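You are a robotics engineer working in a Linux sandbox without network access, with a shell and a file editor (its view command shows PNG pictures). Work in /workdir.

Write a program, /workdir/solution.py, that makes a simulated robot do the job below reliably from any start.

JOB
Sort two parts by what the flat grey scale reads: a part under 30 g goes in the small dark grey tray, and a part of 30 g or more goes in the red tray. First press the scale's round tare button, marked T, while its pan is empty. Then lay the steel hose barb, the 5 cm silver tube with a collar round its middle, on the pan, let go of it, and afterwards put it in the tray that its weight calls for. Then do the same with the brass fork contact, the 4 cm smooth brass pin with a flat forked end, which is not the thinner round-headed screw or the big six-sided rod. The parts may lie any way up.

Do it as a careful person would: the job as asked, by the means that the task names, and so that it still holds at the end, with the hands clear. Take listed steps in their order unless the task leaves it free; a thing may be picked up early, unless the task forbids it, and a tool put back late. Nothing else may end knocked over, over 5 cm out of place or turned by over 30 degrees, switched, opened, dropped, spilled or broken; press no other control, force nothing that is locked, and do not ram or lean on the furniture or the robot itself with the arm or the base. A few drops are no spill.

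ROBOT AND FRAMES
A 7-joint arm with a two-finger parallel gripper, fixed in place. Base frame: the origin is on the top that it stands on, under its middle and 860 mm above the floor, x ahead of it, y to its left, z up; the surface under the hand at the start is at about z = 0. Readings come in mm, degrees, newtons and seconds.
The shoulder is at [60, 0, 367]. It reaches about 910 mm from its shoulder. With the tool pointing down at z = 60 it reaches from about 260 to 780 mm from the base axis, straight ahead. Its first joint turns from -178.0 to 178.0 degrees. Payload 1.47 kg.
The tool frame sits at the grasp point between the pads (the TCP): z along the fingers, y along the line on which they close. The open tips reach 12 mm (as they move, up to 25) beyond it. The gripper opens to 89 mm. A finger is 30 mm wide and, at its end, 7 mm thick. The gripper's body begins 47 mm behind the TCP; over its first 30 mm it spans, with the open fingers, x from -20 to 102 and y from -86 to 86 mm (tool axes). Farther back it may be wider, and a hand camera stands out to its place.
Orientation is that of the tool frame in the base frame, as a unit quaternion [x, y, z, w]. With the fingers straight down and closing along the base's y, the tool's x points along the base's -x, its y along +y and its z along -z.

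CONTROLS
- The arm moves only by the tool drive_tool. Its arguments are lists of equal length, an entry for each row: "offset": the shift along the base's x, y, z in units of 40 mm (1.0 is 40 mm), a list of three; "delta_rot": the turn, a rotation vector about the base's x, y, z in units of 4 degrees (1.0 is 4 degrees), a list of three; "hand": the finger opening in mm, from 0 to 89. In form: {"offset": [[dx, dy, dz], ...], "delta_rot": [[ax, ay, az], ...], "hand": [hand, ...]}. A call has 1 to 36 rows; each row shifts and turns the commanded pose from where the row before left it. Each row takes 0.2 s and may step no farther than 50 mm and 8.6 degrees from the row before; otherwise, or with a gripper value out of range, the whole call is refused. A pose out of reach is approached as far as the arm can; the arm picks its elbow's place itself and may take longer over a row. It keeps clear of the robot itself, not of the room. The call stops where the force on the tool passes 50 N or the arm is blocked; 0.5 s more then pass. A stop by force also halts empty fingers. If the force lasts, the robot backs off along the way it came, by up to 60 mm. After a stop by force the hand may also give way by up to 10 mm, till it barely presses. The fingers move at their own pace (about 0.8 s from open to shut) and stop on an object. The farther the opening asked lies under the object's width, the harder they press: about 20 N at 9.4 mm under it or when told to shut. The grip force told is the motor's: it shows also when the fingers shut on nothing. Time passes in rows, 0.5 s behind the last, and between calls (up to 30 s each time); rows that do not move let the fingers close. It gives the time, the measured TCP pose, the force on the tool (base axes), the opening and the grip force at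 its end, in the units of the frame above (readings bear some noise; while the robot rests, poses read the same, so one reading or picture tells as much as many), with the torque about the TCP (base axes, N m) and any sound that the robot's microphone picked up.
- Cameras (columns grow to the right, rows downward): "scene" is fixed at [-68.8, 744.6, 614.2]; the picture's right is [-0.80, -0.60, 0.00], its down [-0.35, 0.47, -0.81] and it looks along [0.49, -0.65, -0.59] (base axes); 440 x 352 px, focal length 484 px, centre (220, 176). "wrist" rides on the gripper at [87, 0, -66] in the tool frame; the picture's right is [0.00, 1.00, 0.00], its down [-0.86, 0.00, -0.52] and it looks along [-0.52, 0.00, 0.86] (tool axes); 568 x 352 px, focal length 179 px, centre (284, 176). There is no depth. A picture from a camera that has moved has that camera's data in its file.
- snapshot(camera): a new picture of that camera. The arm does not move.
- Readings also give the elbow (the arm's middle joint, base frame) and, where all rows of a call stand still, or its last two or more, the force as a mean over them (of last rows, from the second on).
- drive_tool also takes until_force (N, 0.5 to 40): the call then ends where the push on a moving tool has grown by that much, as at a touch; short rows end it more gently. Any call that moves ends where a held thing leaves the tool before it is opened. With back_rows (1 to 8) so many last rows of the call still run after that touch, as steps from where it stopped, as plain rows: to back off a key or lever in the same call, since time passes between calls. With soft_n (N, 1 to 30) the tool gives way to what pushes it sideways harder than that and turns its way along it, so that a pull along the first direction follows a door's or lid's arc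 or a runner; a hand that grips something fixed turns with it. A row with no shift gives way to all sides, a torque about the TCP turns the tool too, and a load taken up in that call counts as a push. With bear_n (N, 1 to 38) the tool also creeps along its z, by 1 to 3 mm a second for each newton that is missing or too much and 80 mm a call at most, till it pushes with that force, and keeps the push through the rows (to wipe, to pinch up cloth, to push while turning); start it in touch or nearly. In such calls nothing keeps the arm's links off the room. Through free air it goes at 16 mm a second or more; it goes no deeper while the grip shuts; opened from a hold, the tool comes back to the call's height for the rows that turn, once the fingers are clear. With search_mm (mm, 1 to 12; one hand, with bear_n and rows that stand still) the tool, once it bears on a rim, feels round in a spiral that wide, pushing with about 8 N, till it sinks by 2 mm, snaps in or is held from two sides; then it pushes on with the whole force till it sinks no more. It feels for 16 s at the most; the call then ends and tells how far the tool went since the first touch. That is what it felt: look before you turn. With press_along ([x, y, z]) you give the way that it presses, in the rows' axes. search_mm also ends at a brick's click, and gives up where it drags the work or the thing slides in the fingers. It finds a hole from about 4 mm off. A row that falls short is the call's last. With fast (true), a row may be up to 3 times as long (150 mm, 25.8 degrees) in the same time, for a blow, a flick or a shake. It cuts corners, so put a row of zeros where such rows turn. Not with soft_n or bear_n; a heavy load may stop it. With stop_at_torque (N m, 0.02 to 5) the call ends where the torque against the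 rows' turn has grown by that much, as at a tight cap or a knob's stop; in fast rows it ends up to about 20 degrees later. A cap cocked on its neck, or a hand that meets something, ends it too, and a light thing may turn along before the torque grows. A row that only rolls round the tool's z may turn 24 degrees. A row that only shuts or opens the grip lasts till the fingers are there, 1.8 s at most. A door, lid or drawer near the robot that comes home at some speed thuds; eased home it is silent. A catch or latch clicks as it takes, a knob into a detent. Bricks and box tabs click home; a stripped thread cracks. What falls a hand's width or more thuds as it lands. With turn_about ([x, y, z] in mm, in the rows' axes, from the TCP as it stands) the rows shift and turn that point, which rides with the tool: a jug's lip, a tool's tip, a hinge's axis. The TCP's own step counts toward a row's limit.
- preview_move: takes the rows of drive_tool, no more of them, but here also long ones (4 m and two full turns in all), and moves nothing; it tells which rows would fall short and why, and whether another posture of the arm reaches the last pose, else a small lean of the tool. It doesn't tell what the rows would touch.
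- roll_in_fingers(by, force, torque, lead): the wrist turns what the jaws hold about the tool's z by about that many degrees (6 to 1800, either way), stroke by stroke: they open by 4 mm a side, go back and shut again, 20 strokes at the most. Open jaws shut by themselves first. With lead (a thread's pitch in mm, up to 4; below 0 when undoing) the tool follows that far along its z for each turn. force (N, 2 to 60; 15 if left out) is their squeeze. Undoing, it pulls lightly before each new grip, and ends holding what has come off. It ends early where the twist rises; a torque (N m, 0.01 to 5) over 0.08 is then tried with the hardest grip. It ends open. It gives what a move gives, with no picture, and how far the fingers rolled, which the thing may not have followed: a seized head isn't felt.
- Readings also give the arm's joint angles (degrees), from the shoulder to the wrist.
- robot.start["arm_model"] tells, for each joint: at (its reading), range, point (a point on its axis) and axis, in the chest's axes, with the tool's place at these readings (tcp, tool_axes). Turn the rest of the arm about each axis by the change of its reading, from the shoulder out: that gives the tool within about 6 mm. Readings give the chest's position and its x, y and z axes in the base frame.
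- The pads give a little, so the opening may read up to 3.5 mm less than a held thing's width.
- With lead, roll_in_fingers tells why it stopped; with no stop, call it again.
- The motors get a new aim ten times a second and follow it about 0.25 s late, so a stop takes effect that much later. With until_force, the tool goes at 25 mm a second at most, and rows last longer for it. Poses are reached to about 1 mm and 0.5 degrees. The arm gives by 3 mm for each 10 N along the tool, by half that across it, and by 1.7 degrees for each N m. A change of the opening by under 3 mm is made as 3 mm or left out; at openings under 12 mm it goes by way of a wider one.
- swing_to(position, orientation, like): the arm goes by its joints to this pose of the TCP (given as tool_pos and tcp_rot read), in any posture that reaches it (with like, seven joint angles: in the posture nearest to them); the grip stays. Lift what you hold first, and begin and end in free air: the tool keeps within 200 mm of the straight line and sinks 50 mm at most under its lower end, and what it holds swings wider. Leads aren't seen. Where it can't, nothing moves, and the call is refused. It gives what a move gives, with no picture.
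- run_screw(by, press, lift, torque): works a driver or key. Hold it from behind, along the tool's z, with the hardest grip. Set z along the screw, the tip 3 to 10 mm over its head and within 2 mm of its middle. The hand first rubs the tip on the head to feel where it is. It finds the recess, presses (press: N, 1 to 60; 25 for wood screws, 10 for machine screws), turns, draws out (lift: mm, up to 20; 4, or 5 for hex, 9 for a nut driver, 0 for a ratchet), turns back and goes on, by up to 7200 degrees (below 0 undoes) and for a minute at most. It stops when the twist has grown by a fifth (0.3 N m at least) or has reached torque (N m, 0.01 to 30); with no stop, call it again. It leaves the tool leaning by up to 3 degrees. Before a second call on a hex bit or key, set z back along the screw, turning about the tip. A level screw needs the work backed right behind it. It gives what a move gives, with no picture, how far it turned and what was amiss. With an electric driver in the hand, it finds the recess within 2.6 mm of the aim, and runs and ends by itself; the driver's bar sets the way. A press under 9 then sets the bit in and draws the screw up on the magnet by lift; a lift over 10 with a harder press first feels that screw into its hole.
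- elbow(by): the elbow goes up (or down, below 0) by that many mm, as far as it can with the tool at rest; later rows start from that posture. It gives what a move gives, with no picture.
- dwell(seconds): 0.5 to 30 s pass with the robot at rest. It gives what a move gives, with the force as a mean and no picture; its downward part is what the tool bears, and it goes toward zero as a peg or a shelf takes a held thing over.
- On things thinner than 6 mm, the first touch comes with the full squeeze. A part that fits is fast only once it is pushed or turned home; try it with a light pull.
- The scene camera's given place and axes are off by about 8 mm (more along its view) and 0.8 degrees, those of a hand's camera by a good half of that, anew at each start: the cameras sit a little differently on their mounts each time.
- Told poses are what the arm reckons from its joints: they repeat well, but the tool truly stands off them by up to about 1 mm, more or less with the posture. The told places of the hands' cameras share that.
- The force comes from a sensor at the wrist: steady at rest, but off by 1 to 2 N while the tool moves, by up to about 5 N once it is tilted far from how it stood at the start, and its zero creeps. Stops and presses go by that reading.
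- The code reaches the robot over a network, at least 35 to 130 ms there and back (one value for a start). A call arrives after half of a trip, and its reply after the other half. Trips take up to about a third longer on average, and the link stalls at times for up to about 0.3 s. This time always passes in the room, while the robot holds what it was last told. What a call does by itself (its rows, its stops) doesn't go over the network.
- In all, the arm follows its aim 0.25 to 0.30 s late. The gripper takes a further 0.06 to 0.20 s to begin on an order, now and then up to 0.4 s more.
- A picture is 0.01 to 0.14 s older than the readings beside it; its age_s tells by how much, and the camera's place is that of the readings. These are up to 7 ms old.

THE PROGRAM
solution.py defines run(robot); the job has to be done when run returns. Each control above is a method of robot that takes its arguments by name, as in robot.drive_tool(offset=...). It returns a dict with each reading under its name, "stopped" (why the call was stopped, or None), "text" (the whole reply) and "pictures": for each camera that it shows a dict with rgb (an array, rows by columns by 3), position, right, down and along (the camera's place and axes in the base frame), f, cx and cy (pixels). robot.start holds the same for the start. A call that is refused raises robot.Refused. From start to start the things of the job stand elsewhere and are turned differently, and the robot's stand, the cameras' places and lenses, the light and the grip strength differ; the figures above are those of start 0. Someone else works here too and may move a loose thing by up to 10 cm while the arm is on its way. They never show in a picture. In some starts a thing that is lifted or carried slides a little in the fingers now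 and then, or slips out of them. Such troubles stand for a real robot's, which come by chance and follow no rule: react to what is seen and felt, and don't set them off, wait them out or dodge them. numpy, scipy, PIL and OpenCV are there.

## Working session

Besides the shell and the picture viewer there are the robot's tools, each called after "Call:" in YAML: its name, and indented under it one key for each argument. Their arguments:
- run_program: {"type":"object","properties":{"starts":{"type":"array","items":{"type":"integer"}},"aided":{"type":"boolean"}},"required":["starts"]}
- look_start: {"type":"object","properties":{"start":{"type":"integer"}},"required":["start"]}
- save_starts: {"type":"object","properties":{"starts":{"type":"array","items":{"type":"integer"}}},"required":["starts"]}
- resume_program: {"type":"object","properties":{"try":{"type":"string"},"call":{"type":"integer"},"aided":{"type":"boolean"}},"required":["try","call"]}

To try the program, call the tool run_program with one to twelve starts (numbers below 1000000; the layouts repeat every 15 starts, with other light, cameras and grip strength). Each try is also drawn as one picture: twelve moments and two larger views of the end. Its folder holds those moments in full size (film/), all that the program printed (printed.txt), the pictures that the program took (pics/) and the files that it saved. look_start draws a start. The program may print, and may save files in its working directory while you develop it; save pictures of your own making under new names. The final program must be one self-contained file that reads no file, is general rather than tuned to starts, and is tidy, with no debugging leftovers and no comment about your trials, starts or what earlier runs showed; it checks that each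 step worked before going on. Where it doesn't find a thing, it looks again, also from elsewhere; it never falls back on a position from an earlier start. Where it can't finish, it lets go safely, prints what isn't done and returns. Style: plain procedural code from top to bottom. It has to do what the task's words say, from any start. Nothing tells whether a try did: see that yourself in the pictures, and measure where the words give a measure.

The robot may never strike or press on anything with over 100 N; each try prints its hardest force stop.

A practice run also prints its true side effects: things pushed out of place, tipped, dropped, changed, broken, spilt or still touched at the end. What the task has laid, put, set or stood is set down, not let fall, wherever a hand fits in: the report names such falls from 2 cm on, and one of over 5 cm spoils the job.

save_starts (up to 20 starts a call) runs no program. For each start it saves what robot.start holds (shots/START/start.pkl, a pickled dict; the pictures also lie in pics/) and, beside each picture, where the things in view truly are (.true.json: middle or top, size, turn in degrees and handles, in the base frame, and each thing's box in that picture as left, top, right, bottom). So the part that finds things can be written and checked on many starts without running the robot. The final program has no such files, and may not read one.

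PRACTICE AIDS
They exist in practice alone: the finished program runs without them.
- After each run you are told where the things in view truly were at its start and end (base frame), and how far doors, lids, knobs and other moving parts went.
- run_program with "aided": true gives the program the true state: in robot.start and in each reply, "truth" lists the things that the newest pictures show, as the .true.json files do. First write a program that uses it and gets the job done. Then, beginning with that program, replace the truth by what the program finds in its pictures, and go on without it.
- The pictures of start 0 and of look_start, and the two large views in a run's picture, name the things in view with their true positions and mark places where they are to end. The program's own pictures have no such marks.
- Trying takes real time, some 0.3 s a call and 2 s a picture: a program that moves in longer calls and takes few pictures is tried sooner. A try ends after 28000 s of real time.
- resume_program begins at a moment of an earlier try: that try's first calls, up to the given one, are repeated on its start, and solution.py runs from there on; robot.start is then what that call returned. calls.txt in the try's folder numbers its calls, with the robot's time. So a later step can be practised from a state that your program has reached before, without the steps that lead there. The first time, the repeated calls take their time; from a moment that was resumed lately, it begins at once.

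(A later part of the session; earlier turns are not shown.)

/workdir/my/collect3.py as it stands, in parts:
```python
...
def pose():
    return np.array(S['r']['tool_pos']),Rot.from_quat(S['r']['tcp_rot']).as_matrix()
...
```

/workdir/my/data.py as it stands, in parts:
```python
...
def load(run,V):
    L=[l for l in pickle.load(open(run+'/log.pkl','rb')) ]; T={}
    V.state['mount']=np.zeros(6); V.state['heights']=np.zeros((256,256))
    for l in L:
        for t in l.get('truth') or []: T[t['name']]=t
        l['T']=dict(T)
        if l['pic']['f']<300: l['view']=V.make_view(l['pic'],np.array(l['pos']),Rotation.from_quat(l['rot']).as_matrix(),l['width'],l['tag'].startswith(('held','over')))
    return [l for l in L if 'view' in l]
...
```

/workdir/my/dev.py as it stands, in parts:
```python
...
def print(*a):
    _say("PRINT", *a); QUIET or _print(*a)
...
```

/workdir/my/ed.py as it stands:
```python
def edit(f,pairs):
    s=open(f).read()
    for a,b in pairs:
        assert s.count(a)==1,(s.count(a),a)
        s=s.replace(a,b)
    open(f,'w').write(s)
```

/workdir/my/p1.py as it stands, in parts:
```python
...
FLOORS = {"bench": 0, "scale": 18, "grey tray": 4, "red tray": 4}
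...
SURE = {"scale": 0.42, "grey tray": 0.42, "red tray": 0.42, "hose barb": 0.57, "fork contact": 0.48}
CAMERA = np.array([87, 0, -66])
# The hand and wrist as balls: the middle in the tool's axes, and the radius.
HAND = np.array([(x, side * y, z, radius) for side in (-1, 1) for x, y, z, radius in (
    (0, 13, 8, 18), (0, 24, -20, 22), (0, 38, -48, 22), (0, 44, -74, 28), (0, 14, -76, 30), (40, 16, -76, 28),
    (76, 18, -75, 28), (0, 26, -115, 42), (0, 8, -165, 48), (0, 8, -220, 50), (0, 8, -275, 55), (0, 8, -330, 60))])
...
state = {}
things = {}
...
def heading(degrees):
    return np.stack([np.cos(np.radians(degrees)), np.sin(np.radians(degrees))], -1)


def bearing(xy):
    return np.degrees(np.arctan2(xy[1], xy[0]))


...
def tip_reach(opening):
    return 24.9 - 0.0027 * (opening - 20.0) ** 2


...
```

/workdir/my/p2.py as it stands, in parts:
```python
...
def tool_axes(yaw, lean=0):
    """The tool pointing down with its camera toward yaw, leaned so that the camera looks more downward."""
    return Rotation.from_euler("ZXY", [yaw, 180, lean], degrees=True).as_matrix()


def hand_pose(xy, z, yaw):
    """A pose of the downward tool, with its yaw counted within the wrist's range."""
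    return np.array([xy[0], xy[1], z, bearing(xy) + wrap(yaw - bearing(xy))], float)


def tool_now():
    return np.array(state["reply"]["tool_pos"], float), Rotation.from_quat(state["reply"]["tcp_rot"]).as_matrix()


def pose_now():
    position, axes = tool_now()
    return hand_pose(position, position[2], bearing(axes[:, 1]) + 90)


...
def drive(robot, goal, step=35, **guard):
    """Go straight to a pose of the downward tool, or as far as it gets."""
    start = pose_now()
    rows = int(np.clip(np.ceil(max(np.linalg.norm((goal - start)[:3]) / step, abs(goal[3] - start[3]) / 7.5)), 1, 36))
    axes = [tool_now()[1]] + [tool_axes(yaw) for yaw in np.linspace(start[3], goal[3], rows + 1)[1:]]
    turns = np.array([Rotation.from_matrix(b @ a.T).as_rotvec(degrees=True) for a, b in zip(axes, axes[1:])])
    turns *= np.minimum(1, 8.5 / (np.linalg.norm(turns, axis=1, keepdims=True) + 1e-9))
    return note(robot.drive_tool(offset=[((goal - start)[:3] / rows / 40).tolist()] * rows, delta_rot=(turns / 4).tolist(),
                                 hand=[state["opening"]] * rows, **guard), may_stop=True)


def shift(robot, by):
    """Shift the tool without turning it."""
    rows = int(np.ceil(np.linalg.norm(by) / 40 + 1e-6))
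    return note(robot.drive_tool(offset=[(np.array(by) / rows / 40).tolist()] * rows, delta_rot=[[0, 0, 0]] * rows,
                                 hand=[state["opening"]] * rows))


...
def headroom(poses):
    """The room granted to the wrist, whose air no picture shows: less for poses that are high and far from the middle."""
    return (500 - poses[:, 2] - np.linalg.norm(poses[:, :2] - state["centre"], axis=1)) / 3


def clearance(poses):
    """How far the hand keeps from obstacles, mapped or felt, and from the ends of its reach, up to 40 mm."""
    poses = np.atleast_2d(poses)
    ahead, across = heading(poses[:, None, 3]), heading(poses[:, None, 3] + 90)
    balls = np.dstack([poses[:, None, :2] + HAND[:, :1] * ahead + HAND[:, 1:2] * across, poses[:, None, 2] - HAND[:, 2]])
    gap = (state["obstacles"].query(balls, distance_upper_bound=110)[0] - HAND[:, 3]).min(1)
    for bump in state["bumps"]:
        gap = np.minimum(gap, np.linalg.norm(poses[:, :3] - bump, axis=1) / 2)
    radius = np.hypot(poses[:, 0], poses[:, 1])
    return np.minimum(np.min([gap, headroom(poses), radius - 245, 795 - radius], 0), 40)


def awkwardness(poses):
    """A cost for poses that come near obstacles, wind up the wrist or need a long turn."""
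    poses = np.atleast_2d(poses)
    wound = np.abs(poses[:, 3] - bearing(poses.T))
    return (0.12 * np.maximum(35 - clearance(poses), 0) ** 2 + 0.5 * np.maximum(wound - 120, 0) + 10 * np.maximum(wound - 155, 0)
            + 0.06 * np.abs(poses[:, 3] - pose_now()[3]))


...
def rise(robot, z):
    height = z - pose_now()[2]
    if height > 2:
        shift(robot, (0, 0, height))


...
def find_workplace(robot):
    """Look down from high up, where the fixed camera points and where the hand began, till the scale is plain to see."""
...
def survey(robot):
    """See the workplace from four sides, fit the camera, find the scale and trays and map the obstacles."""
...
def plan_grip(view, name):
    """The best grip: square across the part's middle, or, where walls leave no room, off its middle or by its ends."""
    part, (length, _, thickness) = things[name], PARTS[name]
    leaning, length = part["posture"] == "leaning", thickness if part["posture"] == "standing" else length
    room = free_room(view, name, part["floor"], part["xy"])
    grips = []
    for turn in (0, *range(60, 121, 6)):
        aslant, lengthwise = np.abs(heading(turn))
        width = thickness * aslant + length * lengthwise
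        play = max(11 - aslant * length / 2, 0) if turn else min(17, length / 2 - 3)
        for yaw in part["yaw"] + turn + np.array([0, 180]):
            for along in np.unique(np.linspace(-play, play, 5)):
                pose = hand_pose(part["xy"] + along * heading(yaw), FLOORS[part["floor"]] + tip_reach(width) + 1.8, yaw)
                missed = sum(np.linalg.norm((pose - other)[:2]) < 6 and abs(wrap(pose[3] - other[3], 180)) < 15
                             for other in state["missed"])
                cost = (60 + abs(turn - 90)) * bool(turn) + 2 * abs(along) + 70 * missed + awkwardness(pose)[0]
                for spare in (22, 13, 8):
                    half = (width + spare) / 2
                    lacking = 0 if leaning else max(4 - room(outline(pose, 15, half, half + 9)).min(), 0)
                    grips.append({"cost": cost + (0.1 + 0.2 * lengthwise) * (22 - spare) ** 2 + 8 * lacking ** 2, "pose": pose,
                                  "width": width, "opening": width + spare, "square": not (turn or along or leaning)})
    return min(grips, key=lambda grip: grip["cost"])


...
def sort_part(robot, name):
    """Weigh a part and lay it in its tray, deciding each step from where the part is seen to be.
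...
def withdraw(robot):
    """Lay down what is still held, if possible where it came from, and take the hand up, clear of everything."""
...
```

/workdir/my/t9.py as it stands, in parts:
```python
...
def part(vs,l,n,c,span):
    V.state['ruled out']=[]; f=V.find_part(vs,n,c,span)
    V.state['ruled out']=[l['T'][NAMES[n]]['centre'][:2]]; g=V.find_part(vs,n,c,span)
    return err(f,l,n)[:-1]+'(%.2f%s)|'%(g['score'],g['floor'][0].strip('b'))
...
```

View /workdir/runs/036_start173/film.png

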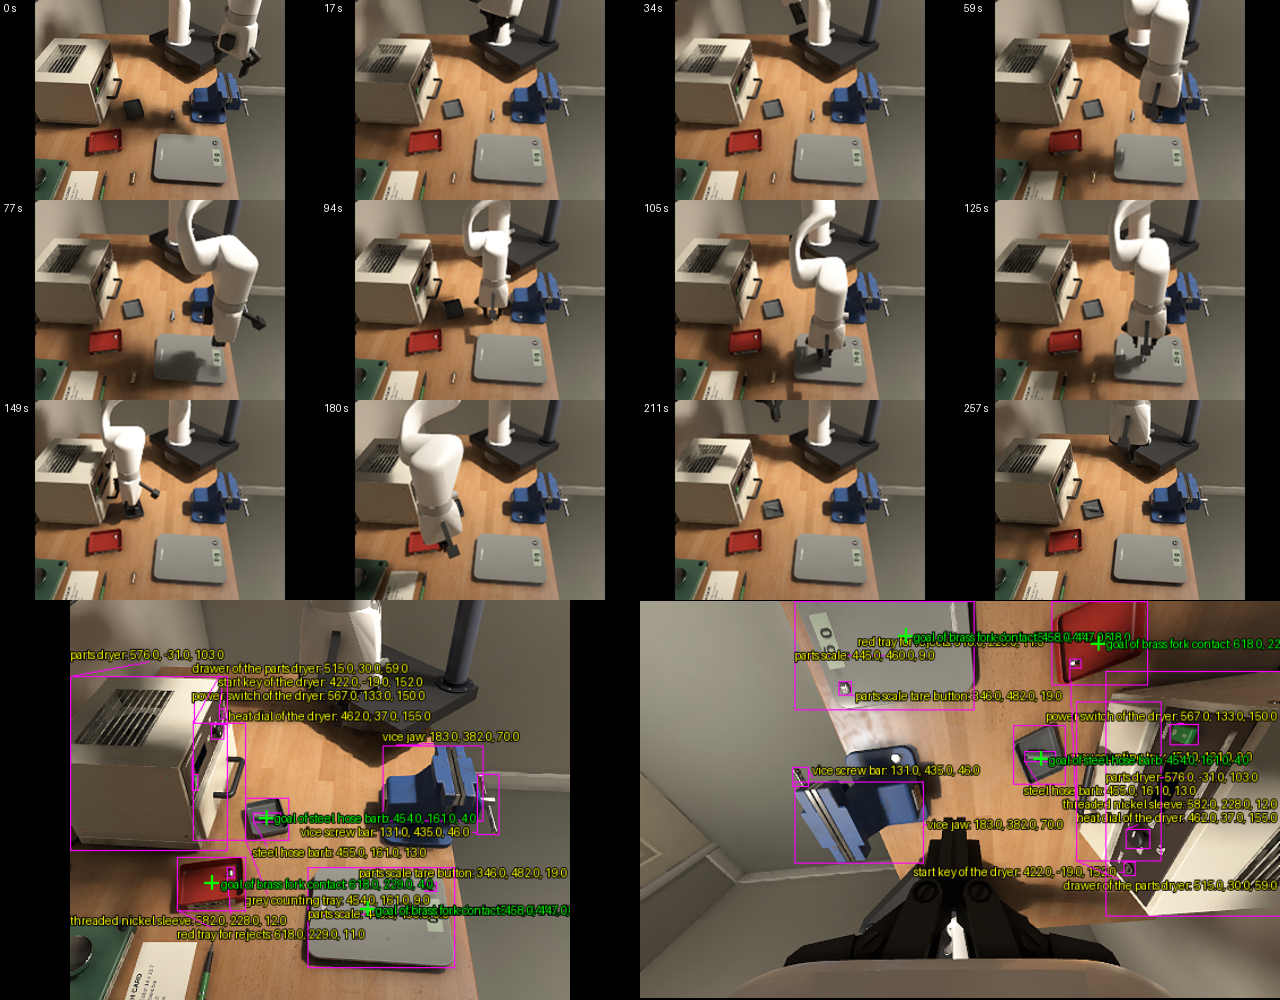

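```bash
cd /workdir && python3 - <<'E'
from PIL import Image, ImageDraw
d='runs/036_start173/pics/'
names=['137','141','151','155','161','174']
W,H=568,352
im=Image.new('RGB',(W*2,H*3))
for i,n in enumerate(names):
    p=Image.open(d+n+'_wrist.png').convert('RGB')
    ImageDraw.Draw(p).text((4,4),n,fill=(255,255,0))
    im.paste(p,((i%2)*W,(i//2)*H))
im.save('my/v.png')
E
cat runs/036_start173/pics/141_wrist.json; cat runs/036_start173/pics/151_wrist.json; ls runs/036_start173/film; cat my/build.sh; cat my/tr.py | head -40
```

```text
{"position": [691.7, 450.3, 146.2], "right": [0.6436, -0.7654, 0.0056], "down": [-0.6583, -0.5499, 0.514], "along": [-0.3903, -0.3345, -0.8578], "f": 178.9, "cx": 284.0, "cy": 176.0, "age_s": 0.015}{"position": [653.8, 422.7, 194.5], "right": [0.7077, -0.7066, 0.0003], "down": [-0.6046, -0.6053, 0.5178], "along": [-0.3656, -0.3665, -0.8555], "f": 178.9, "cx": 284.0, "cy": 176.0, "age_s": 0.033}00_0s.png
01_17s.png
02_34s.png
03_59s.png
04_77s.png
05_94s.png
06_105s.png
07_125s.png
08_149s.png
09_180s.png
10_211s.png
11_257s.png
cd /workdir/my; cat p1.py p2.py > sol.py
if [ "$1" = final ]; then cp sol.py ../solution.py; else cat sol.py dev.py $1 > ../solution.py; fi
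python3 -c "import ast;ast.parse(open('/workdir/solution.py').read())"; wc -l sol.py
import sys,re,glob
lines=open(glob.glob('/workdir/runs/'+sys.argv[1]+'/trace.txt')[0]).read().splitlines()
out=[];last=None
for i,l in enumerate(lines):
    t,rest=l[:6],l[7:]
    if rest.startswith('drive'):
        m=re.search(r'clear (-?\d+)',rest); g=re.search(r"force': (\d+)",rest)
        last='>'+','.join(str(round(float(x))) for x in re.findall(r'-?\d+\.?\d*',rest.split(']')[0]))+(' c'+m.group(1) if int(m.group(1))<30 else '')+(' g'+g.group(1) if g else '')
    elif rest.startswith('  at'):
        z=re.search(r', (-?[\d.]+)\] yaw',rest).group(1); w=re.search(r' w ([\d.]+)',rest).group(1); F=re.search(r'F \[.*?, .*?, (.*?)\]',rest).group(1); J=re.search(r'J \[(.*?)\]',rest).group(1).split(', ')
        if last:
            out.append(last+(' =z%s F%s'%(z,F) if ' g' in last and ('STOP' in rest or float(z)<50) else '')+(' J3=%s'%J[2] if abs(int(J[2]))>35 else '')+(' STOP' if 'STOP' in rest else '')+(' '+rest.split('[')[-1][:-1] if 'heard' in rest else '')+';'); last=None
        elif float(z)<50 or 'STOP' in rest or 'heard' in rest: out.append('(z%s w%s F%s%s)'%(z,w,F,rest[rest.find('] ',rest.find('J [')):] if 'STOP' in rest or 'heard' in rest else ''))
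    elif rest.startswith('picture'): out.append('#'+rest.split()[1])
    else: out.append(re.sub(r"\s+"," ",re.sub(r"[\[\]']|array|\(\d+\.\ds\)","",re.sub(r'(\.\d)\d+(?=[ ,\]])',lambda m:m.group(0) if 'FIND' in rest else m.group(1),rest)))+'\n')
print(' '.join(out))
```

View /workdir/my/v.png

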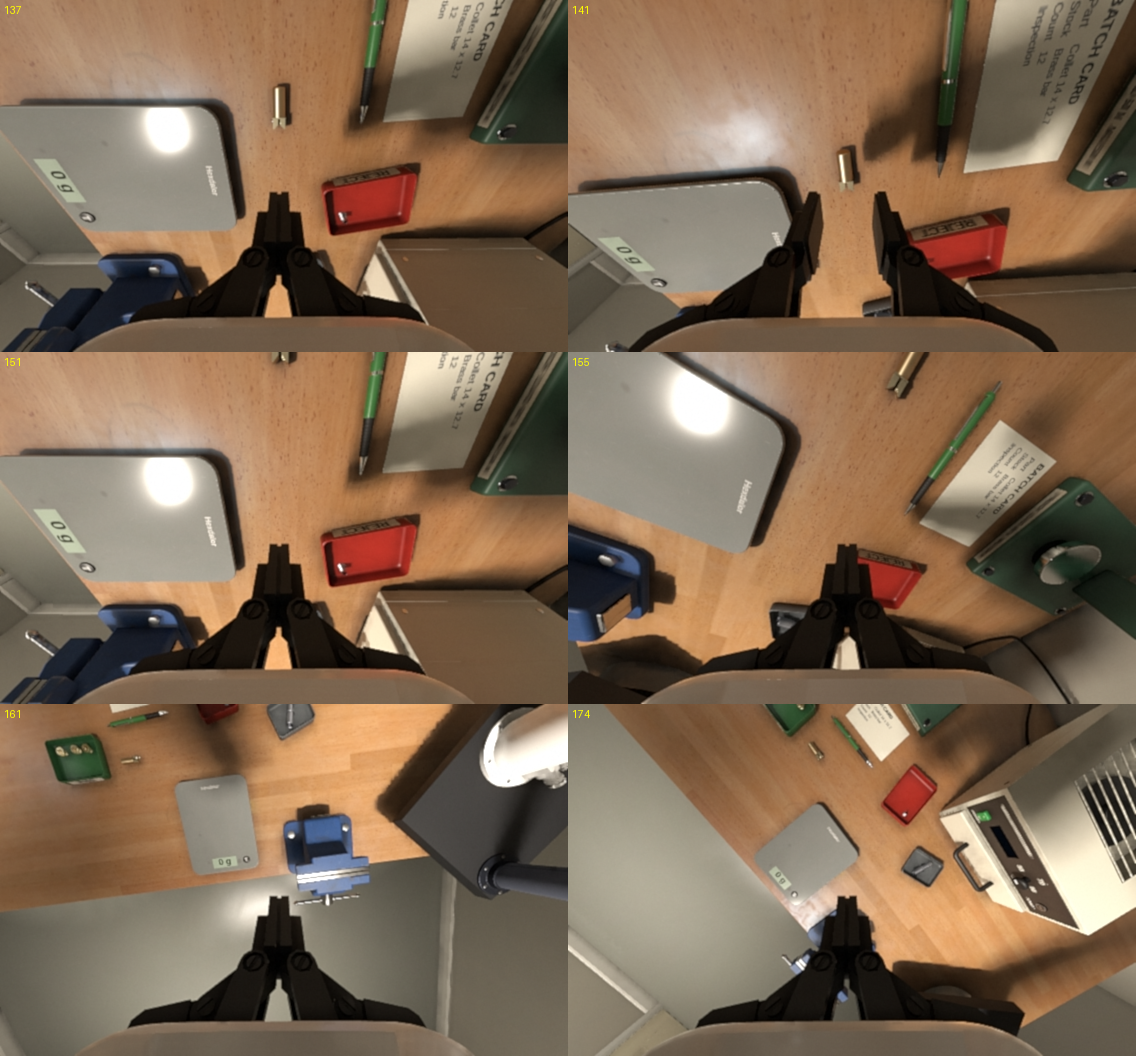

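```bash
cd /workdir && cat > solution.py <<'E'
import numpy as np
def show(robot, label):
    r = robot.snapshot(camera="scene")
    r2 = robot.snapshot(camera="wrist")
    for t in list(r.get("truth") or []) + list(r2.get("truth") or []):
        if "fork" in str(t): print(label, str(t)[:260]); break
    else: print(label, "no fork in view")
def run(robot):
    print(robot.start["tool_pos"], robot.start["width"])
    show(robot, "at resume")
    w = robot.start["width"]
    for k in range(4):
        r = robot.drive_tool(offset=[[0,0,-0.3]], delta_rot=[[0,0,0]], hand=[34])
        show(robot, "z %.0f t %.1f" % (r["tool_pos"][2], r["time"]))
    print(robot.start.get("arm_model"))
E
cat my/dev.py | head -80; cat my/flip.py; python3 - <<'E'
import pickle,glob
f=sorted(glob.glob('/workdir/shots/*/start.pkl'))[0]
s=pickle.load(open(f,'rb'))
print(s['arm_model'])
E
```

```text
# ---- development logging (not part of the final program)
import pickle as _pk, time as _tm
_LOG = []; QUIET = False
_OUT = []
def _say(*a):
    _OUT.append('%6.1f ' % state["reply"].get("time", 0) + ' '.join(str(x) for x in a))
_note = note
def note(reply, may_stop=False):
    state["reply"] = reply
    _say('  at', reply["tool_pos"], 'yaw %.0f' % pose_now()[3], 'w', reply["width"], 'F', reply["contact_force"], 'E', reply["elbow"], 'J', [round(j) for j in reply["joint angles"]], 'STOP ' + str(reply["stopped"]) if reply["stopped"] else '', [l for l in reply["text"].splitlines() if 'heard' in l] or '')
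    return _note(reply, may_stop)
_make_view = make_view
def make_view(picture, position, axes, opening, holding):
    _LOG.append(dict(pic=picture, pos=position, axes=axes, width=opening, held=holding, things={k: dict(v) for k, v in things.items()}, st={k: state.get(k) for k in ('mount', 'grey', 'light', 'centre')}))
    _say('picture', len(_LOG) - 1)
    return _make_view(picture, position, axes, opening, holding)
def _wrap(name):
    f = globals()[name]
    def g(*a, **k):
        t = _tm.process_time()
        r = f(*a, **k)
        txt = r
        if isinstance(r, dict) and "score" in r: txt = '%.2f %s %.0f %s' % (r["score"], np.round(r["xy"], 1), r["yaw"], r.get("floor", "") + {"leaning": " LEAN", "standing": " STAND"}.get(r.get("posture"), ""))
        elif isinstance(r, dict): txt = '%s open %.0f w %.0f cost %.0f %s' % (np.round(r["pose"]), r["opening"], r["width"], r["cost"], 'sq' * r["square"])
        _say(name.upper(), [x for x in a if isinstance(x, str)], txt, '(%.1fs)' % (_tm.process_time() - t))
        return r
    globals()[name] = g
for _n in ('find_box', 'find_part', 'read_display', 'plan_grip', 'plan_place'): _wrap(_n)
_take = take_picture
def take_picture(robot):
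    note(robot.dwell(seconds=0.5))
    shot = robot.snapshot(camera="wrist")
    view = make_view(shot["pictures"]["wrist"], *tool_now(), state["reply"]["width"], state["held"])
    _LOG[-1]['truth'] = shot.get("truth")
    for t in shot.get("truth") or []:
        if t['name'] in ('steel hose barb', 'brass fork contact'):
            key = str((t.get('centre'), t.get('yaw'), t.get('tilt')))
            if state.get('T' + t['name']) != key and not state["held"]:
                state['T' + t['name']] = key; _say('TRUE', t['name'][6:10], key)
    return view
_drive = drive
def drive(robot, goal, step=35, **guard):
    _say('drive', np.round(goal, 1), guard or '', 'clear %.0f' % clearance(np.linspace(pose_now(), goal, 12)).min())
    return _drive(robot, goal, step, **guard)
_print = print
def print(*a):
    _say("PRINT", *a); QUIET or _print(*a)
_run = run
def run(robot):
    _LOG.clear(); _OUT.clear()
    try:
        _run(robot)
    finally:
        open('trace.txt', 'w').write('\n'.join(_OUT))
        _pk.dump((_LOG, state["obstacles"].data if "obstacles" in state else None), open('log2.pkl', 'wb'))
        _print('time', state["reply"].get("time"), 'pictures', len(_LOG))

def _run(robot):
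    things.clear(); state.clear()
    state.update({"reply": robot.start, "opening": 0.0, "held": None, "clutter": True, "missed": [], "bumps": [], "ruled out": [], "doubted": {},
                  "obstacles": cKDTree(np.zeros((1, 3))), "heights": np.zeros((256, 256)), "mount": np.array([-2.595, 4.503, 8.555, -0.468, 0.264, 0.093]), "grey": np.array([0.079, -0.104]), "light": 4.678, "centre": np.array([387.33, 316.189])})
    things.update({"scale": dict(score=0.74, xy=np.array([373.997, 389.522]), yaw=315.0, posture='flat'), "grey tray": dict(score=0.813, xy=np.array([298.997, 32.856]), yaw=29.0, posture='flat'), "red tray": dict(score=0.863, xy=np.array([498.997, 244.522]), yaw=50.0, posture='flat'), "hose barb": dict(score=0.683, xy=np.array([294.997, 22.856]), yaw=26.0, floor='grey tray', posture='flat'), "fork contact": dict(score=0.674, xy=np.array([552.33, 324.189]), yaw=44.0, floor='bench', posture='flat')})
    state["clutter"] = np.zeros((1001, 1001), bool)
    _print(state["reply"]["joint angles"])
    untwist(robot)
    _print(state["reply"]["joint angles"])
    print(sort_part(robot, "fork contact"))
    withdraw(robot)
{'at': [44.79, -15.94, 7.51, 137.67, 2.43, 58.18, -129.16], 'range': [[-175.0, 175.0], [-116.0, 118.0], [-175.0, 175.0], [-3.0, 181.0], [-175.0, 175.0], [-95.0, 178.0], [-175.0, 175.0]], 'point': [[60.0, 0.0, 0.0], [60.0, 0.0, 0.0], [2.9, -56.7, 281.8], [33.6, -16.6, 296.1], [241.0, 242.4, 181.2], [241.0, 242.4, 181.2], [289.1, 301.2, 84.1]], 'axis': [[0.0, 0.0, 1.0], [-0.7046, 0.7097, 0.0], [-0.1949, -0.1935, 0.9616], [-0.7877, 0.6151, -0.0359], [0.5376, 0.6577, -0.5276], [-0.7742, 0.6329, 0.0001], [-0.0003, -0.0002, -1.0]], 'slides': [False, False, False, False, False, False, False], 'tcp': [289.1, 301.2, -65.7], 'tool_axes': [[-1.0, 0.0018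, 0.0003], [0.0018, 1.0, -0.0002], [-0.0003, -0.0002, -1.0]]}
```

Call:
resume_program:
  try: "036_start173"
  call: 117
  aided: true

```text
start 173: the program ran to its end; ended at 170 s after 14 calls; force stops 0; side effects: none; picture: runs/037_start173/film.png
truly, at the start (base frame, mm): parts scale tare button middle [346.0, 482.0, 19.0], slid to -0.0 (shut 0.0, open 2.0); steel hose barb middle [357.0, 286.0, 9.0], turned -135.0 degrees; parts scale pan top [458.0, 447.0, 18.0], turned -135.0 degrees; count tray top [454.0, 161.0, 4.0], turned 66.0 degrees; brass fork contact middle [622.0, 396.0, 6.0], turned -135.0 degrees; reject tray top [618.0, 229.0, 4.0], turned 148.0 degrees; vice jaw middle [183.0, 382.0, 70.0], slid to 0.0 (shut 0.0, open 80.0); vice screw bar middle [131.0, 435.0, 46.0], turned to 0.0 degrees (shut 0.0, open 200.0); parts scale middle [445.0, 460.0, 9.0], turned -135.0 degrees; grey counting tray middle [454.0, 161.0, 9.0], turned 66.0 degrees; heat dial of the dryer middle [462.0, 37.0, 155.0], turned to -90.0 degrees (shut -90.0, open 90.0); power switch of the dryer middle [567.0, 133.0, 150.0], turned to 9.0 degrees (shut 9.0, open -9.0)
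truly, at the end (base frame, mm): parts scale tare button middle [346.0, 482.0, 19.0], slid to -0.0 (shut 0.0, open 2.0); parts scale pan top [458.0, 447.0, 18.0], turned -135.0 degrees; brass fork contact middle [690.0, 460.0, 6.0], turned 137.0 degrees; reject tray top [618.0, 229.0, 4.0], turned 148.0 degrees; pen middle [719.0, 377.0, 5.0], turned -131.0 degrees; batch card middle [765.0, 324.0, 0.0], turned -131.0 degrees; red tray for rejects middle [618.0, 229.0, 11.0], turned 148.0 degrees; parts scale middle [445.0, 460.0, 9.0], turned -135.0 degrees; drawer of the parts dryer middle [515.0, 30.0, 59.0], slid to 0.0 (shut 0.0, open 160.0); parts dryer middle [576.0, -31.0, 103.0], turned -135.0 degrees; vice jaw middle [183.0, 382.0, 70.0], slid to 0.0 (shut 0.0, open 80.0)
truly, parts that move: parts scale tare button slides from 0 (shut) to 2 (open) mm: -0 at the start, -0 to 1.3 on the way, -0 at the end; vice jaw slides from 0 (shut) to 80 (open) mm: 0 at the start, 0 to 0 on the way, 0 at the end; vice screw bar turns from 0 (shut) to 200 (open) degrees: 0 at the start, 0 to 0 on the way, 0 at the end; heat dial of the dryer turns from -90 (shut) to 90 (open) degrees: -90 at the start, -90 to -90 on the way, -90 at the end; power switch of the dryer turns from 9 (shut) to -9 (open) degrees: 9 at the start, 9 to 9 on the way, 9 at the end; start key of the dryer slides from 0 (shut) to 2 (open) mm: -0 at the start, -0 to -0 on the way, -0 at the end; drawer of the parts dryer slides from 0 (shut) to 160 (open) mm: 0 at the start, 0 to 0 on the way, 0 at the end
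[623.5, 394.3, 81.6] 34.1
at resume {'name': 'brass fork contact', 'centre': [622.0, 396.0, 6.0], 'size': [12.0, 13.0, 40.0], 'yaw': -135.0, 'tilt': 90, 'foot_top_z': [0.0, 12.0]}
z 69 t 165.9 {'name': 'brass fork contact', 'centre': [669.0, 439.0, 6.0], 'size': [12.0, 13.0, 40.0], 'yaw': -45.0, 'tilt': 90, 'foot_top_z': [0.0, 13.0]}
z 58 t 167.1 {'name': 'brass fork contact', 'centre': [690.0, 460.0, 6.0], 'size': [12.0, 13.0, 40.0], 'yaw': 137.0, 'tilt': 90, 'foot_top_z': [0.0, 12.0]}
z 46 t 168.1 {'name': 'brass fork contact', 'centre': [690.0, 460.0, 6.0], 'size': [12.0, 13.0, 40.0], 'yaw': 137.0, 'tilt': 90, 'foot_top_z': [0.0, 12.0]}
z 33 t 169.3 {'name': 'brass fork contact', 'centre': [690.0, 460.0, 6.0], 'size': [12.0, 13.0, 40.0], 'yaw': 137.0, 'tilt': 90, 'foot_top_z': [0.0, 12.0]}
{'at': [61.99, 0.51, 5.52, 132.95, -0.06, 46.54, -112.49], 'range': [[-175.0, 175.0], [-116.0, 118.0], [-175.0, 175.0], [-3.0, 181.0], [-175.0, 175.0], [-95.0, 178.0], [-175.0, 175.0]], 'point': [[60.0, 0.0, 0.0], [60.0, 0.0, 0.0], [61.2, 2.3, 293.0], [81.3, 50.8, 292.6], [196.7, 329.8, 113.2], [196.7, 329.8, 113.2], [225.7, 400.0, 16.2]], 'axis': [[0.0, 0.0, 1.0], [-0.8828, 0.4697, 0.0], [0.0041, 0.0078, 1.0], [-0.9239, 0.3827, 0.0008], [0.2772, 0.6709, -0.6878], [-0.9241, 0.3821, 0.0001], [-0.0001, 0.0001, -1.0]], 'slides': [False, False, False, False, False, False, False], 'tcp': [225.7, 400.0, -133.6], 'tool_axes': [[-1.0, -0.0004, 0.0001], [-0.0004, 1.0, 0.0001], [-0.0001, 0.0001, -1.0]]}
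```

```bash
cd /workdir && cp my/final_c.py solution.py; grep -l . runs/*/printed.txt | wc -l; cat runs/0[2-3]*/printed.txt | grep -h "Trying again" | sort | uniq -c | sort -rn
```

```text
135
     17 Trying again: the hose barb slipped out of the fingers.
     16 Trying again: the fingers met something on the way down to the fork contact.
     15 Trying again: the part met something on the way down.
     15 Trying again: the fork contact slipped out of the fingers.
     10 Trying again: the hose barb doesn't show where it was.
      9 Trying again: the red tray doesn't show where it was.
      9 Trying again: the grey tray doesn't show where it was.
      6 Trying again: the fork contact doesn't show where it was.
      2 Trying again: the fingers did not close on the hose barb.
      2 Trying again: the fingers did not close on the fork contact.
      2 Trying again: something is in the hand's way.
```

```bash
cd /workdir && python3 - <<'E'
import numpy as np
L=np.hypot(293,52.5)+np.hypot(342.5,77.5)
for z in (25,70,130,200):
    print(z,[ (t, round(np.sqrt(L**2-(z+247*np.cos(np.radians(t))-76*np.sin(np.radians(t))-367)**2)+76*np.cos(np.radians(t))+247*np.sin(np.radians(t)))) for t in (0,5,10,15,20,25,30,35,40)])
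E
cat my/ed.py; cat my/stand.py | cut -c1-260
```

```text
25 [(0, 718), (5, 738), (10, 757), (15, 774), (20, 790), (25, 804), (30, 817), (35, 826), (40, 834)]
70 [(0, 723), (5, 744), (10, 763), (15, 781), (20, 798), (25, 813), (30, 827), (35, 838), (40, 847)]
130 [(0, 725), (5, 746), (10, 767), (15, 786), (20, 804), (25, 821), (30, 835), (35, 848), (40, 859)]
200 [(0, 720), (5, 742), (10, 763), (15, 784), (20, 804), (25, 822), (30, 838), (35, 853), (40, 865)]
def edit(f,pairs):
    s=open(f).read()
    for a,b in pairs:
        assert s.count(a)==1,(s.count(a),a)
        s=s.replace(a,b)
    open(f,'w').write(s)

# ---- dev scenario: resume with a part that stands on end
def _run(robot):
    things.clear(); state.clear()
    state.update({"reply": robot.start, "mount": np.array([-0.099, 3.948, 5.854, -0.286, -0.404, -0.035]), "opening": 0.0, "held": None, "clutter": True,
                  "missed": [], "bumps": [], "ruled out": [], "doubted": {}, "grey": np.array([0.033, 0.05]), "light": 4.787, "centre": np.array([408., 289.])})
    rise(robot, 340)
    survey(robot)
    things["hose barb"] = dict(score=0.7, xy=np.array([469., 212.]), yaw=135, floor="grey tray", posture="flat")
    things["fork contact"] = dict(score=0, xy=np.array([548.9, 251.]), yaw=50, floor="scale", posture="flat")
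    try:
        print(sort_part(robot, "fork contact"))
    except (RuntimeError, LookupError, robot.Refused) as trouble:
        print(f"Stopped: {trouble}.")
    withdraw(robot)
```

```bash
cd /workdir && cp my/p1.py my/p1_c.py && cp my/p2.py my/p2_c.py && python3 - <<'E'
import pickle,glob,json
names={}
for f in glob.glob('/workdir/shots/*/pics/*.true.json')+glob.glob('/workdir/shots/*/*.true.json'):
    d=json.load(open(f))
    L=d if isinstance(d,list) else d.get('things',d)
    for t in L:
        names.setdefault(t['name'],set()).add(str(t.get('centre') or t.get('top')))
for n,v in names.items():
    if 'drawer' not in n: print(n, sorted(v)[:4])
print({str(pickle.load(open(f,'rb'))['arm_model']['point'][0])+str(pickle.load(open(f,'rb'))['chest position']) for f in glob.glob('/workdir/shots/*/start.pkl')})
E
python3 - <<'E'
from PIL import Image
d='/workdir/runs/036_start173/pics/'
im=Image.new('RGB',(1136,704))
for i,n in enumerate(['005','019','040','187']):
    im.paste(Image.open(d+n+'_wrist.png').convert('RGB'),((i%2)*568,(i//2)*352))
im.save('/workdir/my/v.png')
E
```

```text
parts scale tare button ['[275.0, 411.0, 19.0]', '[310.0, 446.0, 19.0]', '[310.0, 517.0, 19.0]', '[346.0, 482.0, 19.0]']
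steel hose barb ['[286.0, 215.0, 9.0]', '[322.0, 251.0, 9.0]', '[322.0, 321.0, 9.0]', '[357.0, 286.0, 9.0]']
parts scale pan ['[387.0, 376.0, 18.0]', '[423.0, 412.0, 18.0]', '[423.0, 482.0, 18.0]', '[458.0, 447.0, 18.0]']
count tray ['[298.0, 35.0, 4.0]', '[309.0, 91.0, 4.0]', '[325.0, 105.0, 4.0]', '[329.0, 40.0, 4.0]']
brass fork contact ['[551.0, 325.0, 6.0]', '[552.0, 325.0, 6.0]', '[587.0, 361.0, 6.0]', '[587.0, 431.0, 6.0]']
reject tray ['[429.0, 197.0, 4.0]', '[495.0, 191.0, 4.0]', '[497.0, 248.0, 4.0]', '[501.0, 252.0, 4.0]']
heat dial of the dryer ['[392.0, -34.0, 155.0]', '[427.0, 1.0, 155.0]', '[427.0, 72.0, 155.0]', '[462.0, 37.0, 155.0]']
parts dryer ['[505.0, -102.0, 103.0]', '[540.0, -66.0, 103.0]', '[540.0, 4.0, 103.0]', '[576.0, -31.0, 103.0]']
start key of the dryer ['[351.0, -89.0, 152.0]', '[386.0, -54.0, 152.0]', '[386.0, 17.0, 152.0]', '[422.0, -19.0, 152.0]']
power switch of the dryer ['[497.0, 62.0, 150.0]', '[532.0, 168.0, 150.0]', '[532.0, 97.0, 150.0]', '[567.0, 133.0, 150.0]']
threaded nickel sleeve ['[465.0, 203.0, 12.0]', '[466.0, 169.0, 12.0]', '[471.0, 246.0, 12.0]', '[528.0, 263.0, 12.0]']
grey counting tray ['[298.0, 35.0, 9.0]', '[309.0, 91.0, 9.0]', '[325.0, 105.0, 9.0]', '[329.0, 40.0, 9.0]']
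red tray for rejects ['[429.0, 197.0, 11.0]', '[495.0, 191.0, 11.0]', '[497.0, 248.0, 11.0]', '[501.0, 252.0, 11.0]']
parts dryer plug ['[805.0, -98.0, 170.0]', '[840.0, -62.0, 170.0]', '[875.0, -27.0, 170.0]']
parts dryer cord ['[794.0, -55.0, 39.0]', '[829.0, -20.0, 39.0]']
lever of the compression tester ['[784.0, 74.0, 335.0]', '[819.0, 110.0, 335.0]']
zero key of the tester ['[735.0, 193.0, 217.0]', '[770.0, 228.0, 217.0]', '[770.0, 299.0, 217.0]', '[806.0, 264.0, 217.0]']
parts scale ['[375.0, 389.0, 9.0]', '[410.0, 424.0, 9.0]', '[410.0, 495.0, 9.0]', '[445.0, 460.0, 9.0]']
vice jaw ['[113.0, 311.0, 70.0]', '[148.0, 347.0, 70.0]', '[148.0, 418.0, 70.0]', '[183.0, 382.0, 70.0]']
vice screw bar ['[131.0, 435.0, 46.0]', '[60.0, 364.0, 46.0]', '[95.0, 400.0, 46.0]', '[95.0, 470.0, 46.0]']
ram of the tester ['[774.0, 159.0, 238.0]', '[810.0, 194.0, 238.0]', '[810.0, 195.0, 238.0]', '[810.0, 265.0, 238.0]']
pen ['[648.0, 306.0, 5.0]', '[684.0, 342.0, 5.0]']
batch card ['[694.0, 253.0, 0.0]']
{'[60.0, 0.0, 0.0][-0.0, -0.0, 366.9]', '[60.0, 0.0, 0.0][0.4, -0.1, 367.0]', '[60.0, 0.0, 0.0][-0.1, -0.0, 367.1]', '[60.0, 0.0, 0.0][0.1, 0.1, 367.0]', '[60.0, 0.0, 0.0][0.0, 0.1, 367.0]', '[60.0, 0.0, 0.0][0.1, -0.0, 367.1]', '[60.0, 0.0, 0.0][0.0, -0.0, 367.1]', '[60.0, 0.0, 0.0][-0.1, 0.1, 366.9]', '[60.0, 0.0, 0.0][-0.1, -0.1, 367.3]', '[60.0, 0.0, 0.0][0.0, -0.0, 367.0]', '[60.0, 0.0, 0.0][-0.0, -0.1, 366.9]', '[60.0, 0.0, 0.0][0.1, -0.2, 367.0]', '[60.0, 0.0, 0.0][0.1, -0.1, 366.8]', '[60.0, 0.0, 0.0][0.0, -0.0, 366.9]', '[60.0, 0.0, 0.0][-0.1, -0.0, 367.2]', '[60.0, 0.0, 0.0][-0.0, -0.0, 367.1]', '[60.0, 0.0, 0.0][0.1, -0.2, 366.9]', '[60.0, 0.0, 0.0][-0.2, -0.1, 367.0]', '[60.0, 0.0, 0.0][0.1, 0.0, 367.0]', '[60.0, 0.0, 0.0][-0.3, -0.0, 367.0]', '[60.0, 0.0, 0.0][0.1, -0.1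, 367.0]', '[60.0, 0.0, 0.0][0.1, 0.2, 367.1]', '[60.0, 0.0, 0.0][-0.1, -0.0, 367.0]', '[60.0, 0.0, 0.0][0.1, -0.1, 367.2]', '[60.0, 0.0, 0.0][0.2, -0.1, 367.0]', '[60.0, 0.0, 0.0][0.1, 0.1, 366.9]', '[60.0, 0.0, 0.0][-0.1, 0.1, 367.1]', '[60.0, 0.0, 0.0][0.1, -0.0, 367.0]', '[60.0, 0.0, 0.0][0.0, 0.0, 367.1]', '[60.0, 0.0, 0.0][0.0, -0.2, 366.9]', '[60.0, 0.0, 0.0][0.0, -0.1, 367.0]', '[60.0, 0.0, 0.0][0.0, -0.1, 367.1]', '[60.0, 0.0, 0.0][0.1, -0.1, 367.1]'}
```

View /workdir/my/v.png

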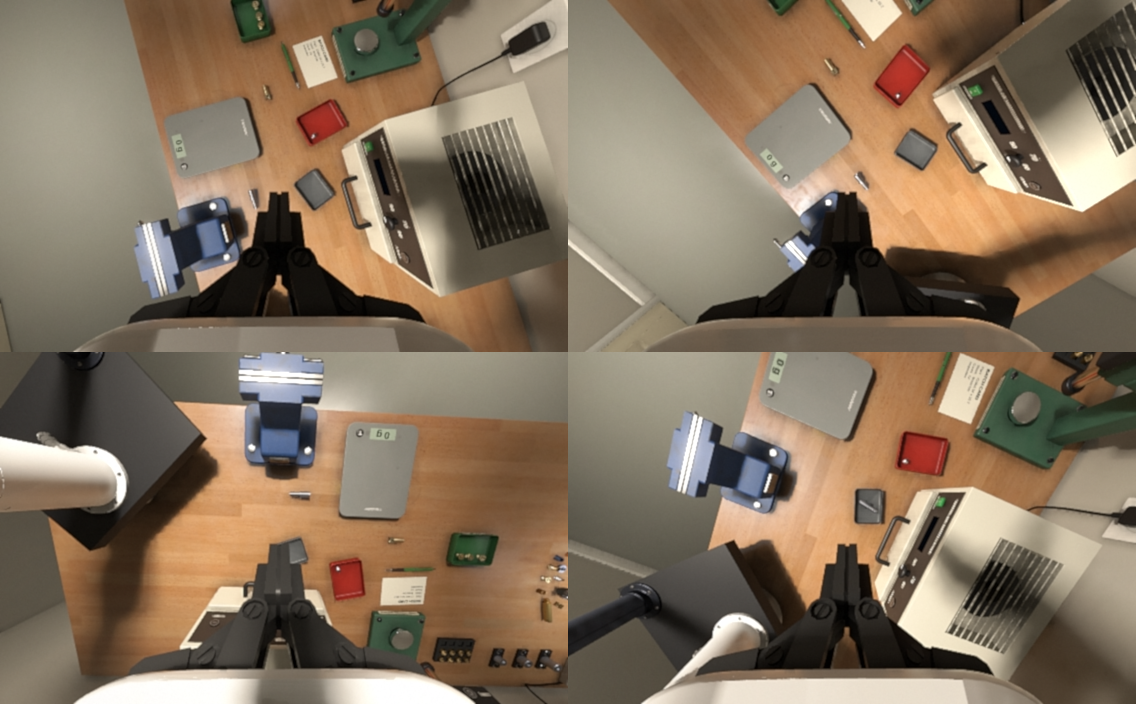

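```bash
cd /workdir/my && python3 - <<'E'
from ed import edit
edit('p1.py',[
("CAMERA = np.array([87, 0, -66])\n","SHOULDER, CAMERA = np.array([60, 0]), np.array([87, 0, -66])\n"),
])
edit('p2.py',[
('''def tool_now():
''','''def reach_out(poses):
    """The lean that poses far from the shoulder are given, and the mm that they lie too far out even so.

    The tool leans only about the line on which it closes, so that the two fingers stay level.
    """
    arm = poses[..., :2] - SHOULDER
    beyond = np.maximum(np.linalg.norm(arm, axis=-1) - 700, 0)
    outward = np.maximum(np.cos(np.radians(poses[..., 3] - bearing(arm.T))), 0)
    lean = np.minimum(beyond / 3.5 * outward / np.maximum(outward ** 2, 0.75), 31)
    return lean, beyond - 3.5 * lean * outward


def tool_now():
'''),
('''    """Go straight to a pose of the downward tool, or as far as it gets."""
    start = pose_now()
    rows = int(np.clip(np.ceil(max(np.linalg.norm((goal - start)[:3]) / step, abs(goal[3] - start[3]) / 7.5)), 1, 36))
    axes = [tool_now()[1]] + [tool_axes(yaw) for yaw in np.linspace(start[3], goal[3], rows + 1)[1:]]
''','''    """Go straight to a pose of the downward tool, or as far as it gets."""
    start, axes = pose_now(), [tool_now()[1]]
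    first, last = np.array([(start[3], np.degrees(np.arcsin(axes[0][2, 0]))), (goal[3], reach_out(goal)[0])])
    rows = int(np.clip(np.ceil(max(np.linalg.norm((goal - start)[:3]) / step, np.linalg.norm(last - first) / 7.5)), 1, 36))
    axes += [tool_axes(yaw, lean) for yaw, lean in np.linspace(first, last, rows + 1)[1:]]
'''),
('''    ahead, across = heading(poses[:, None, 3]), heading(poses[:, None, 3] + 90)
    balls = np.dstack([poses[:, None, :2] + HAND[:, :1] * ahead + HAND[:, 1:2] * across, poses[:, None, 2] - HAND[:, 2]])
''','''    lean, too_far = reach_out(poses)
    forth, down = heading(lean) @ HAND[:, [0, 2]].T, heading(lean + 90) @ HAND[:, [0, 2]].T
    ahead, across = heading(poses[:, None, 3]), heading(poses[:, None, 3] + 90)
    balls = np.dstack([poses[:, None, :2] + forth[..., None] * ahead + HAND[:, 1:2] * across, poses[:, None, 2] - down])
'''),
('''    radius = np.hypot(poses[:, 0], poses[:, 1])
    return np.minimum(np.min([gap, headroom(poses), radius - 245, 795 - radius], 0), 40)
''','''    return np.min([gap, headroom(poses), np.hypot(poses[:, 0], poses[:, 1]) - 245, 40 - 3 * too_far], 0)
'''),
('''    """A cost for poses that come near obstacles, wind up the wrist or need a long turn."""''',
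 '''    """A cost for poses that come near obstacles, wind up the wrist, lean or need a long turn."""'''),
('''            + 0.06 * np.abs(poses[:, 3] - pose_now()[3]))''','''            + 2 * reach_out(poses)[0] + 0.06 * np.abs(poses[:, 3] - pose_now()[3]))'''),
('''                pose = hand_pose(part["xy"] + along * heading(yaw), FLOORS[part["floor"]] + tip_reach(width) + 1.8, yaw)
''','''                pose = hand_pose(part["xy"] + along * heading(yaw), FLOORS[part["floor"]] + 1.8, yaw)
                lean = reach_out(pose)[0]
                pose[2] += heading(lean) @ (tip_reach(width), 15)
'''),
('''"square": not (turn or along or leaning)})''','''"square": not (turn or along or leaning or lean > 5)})'''),
])
E
cat > far.py <<'E'

# ---- dev scenario: resume with the fork moved out of upright reach
def _run(robot):
    things.clear(); state.clear()
    state.update({"reply": robot.start, "mount": np.zeros(6), "opening": 0.0, "held": None, "clutter": True,
                  "missed": [], "bumps": [], "ruled out": [], "doubted": {}})
    rise(robot, 200)
    shift(robot, (-120, -80, 140))
    find_workplace(robot)
    views = survey(robot)
    things["hose barb"] = dict(score=0.7, xy=np.array([455., 161.]), yaw=65, floor="grey tray", posture="flat")
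    things["fork contact"] = dict(score=0.7, xy=np.array([622., 396.]), yaw=45, floor="bench", posture="flat")
    try:
        print(sort_part(robot, "fork contact"))
    except (RuntimeError, LookupError, robot.Refused) as trouble:
        print(f"Stopped: {trouble}.")
    withdraw(robot)
E
sh build.sh far.py; python3 - <<'E'
import sys; sys.path.insert(0,'/workdir/my')
import numpy as np, sol
print(sol.tool_axes(30,20).round(2))
for p in ([690,460,30,45],[690,460,30,36],[690,460,30,70],[690,460,30,100],[622,396,30,45]):
    print(sol.reach_out(np.array(p,float)), sol.reach_out(np.array([p,p],float)))
A=sol.tool_axes(0,20); print((A@sol.HAND[5,:3]).round(1), sol.heading(20)@sol.HAND[5,[0,2]], sol.heading(110)@sol.HAND[5,[0,2]])
E
```

```text
982 sol.py
[[ 0.81  0.5   0.3 ]
 [ 0.47 -0.87  0.17]
 [ 0.34  0.   -0.94]]
(np.float64(23.152003133635127), np.float64(0.0)) (array([23.15200313, 23.15200313]), array([0., 0.]))
(np.float64(22.875520976151332), np.float64(0.0)) (array([22.87552098, 22.87552098]), array([0., 0.]))
(np.float64(25.326379352456602), np.float64(6.459366914378705)) (array([25.32637935, 25.32637935]), array([6.45936691, 6.45936691]))
(np.float64(13.435322139724384), np.float64(59.35049472998081)) (array([13.43532214, 13.43532214]), array([59.35049473, 59.35049473]))
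(np.float64(0.0), np.float64(0.0)) (array([0., 0.]), array([0., 0.]))
[11.6 16.  85.1] 11.594173938685518 -85.09744491275579
```

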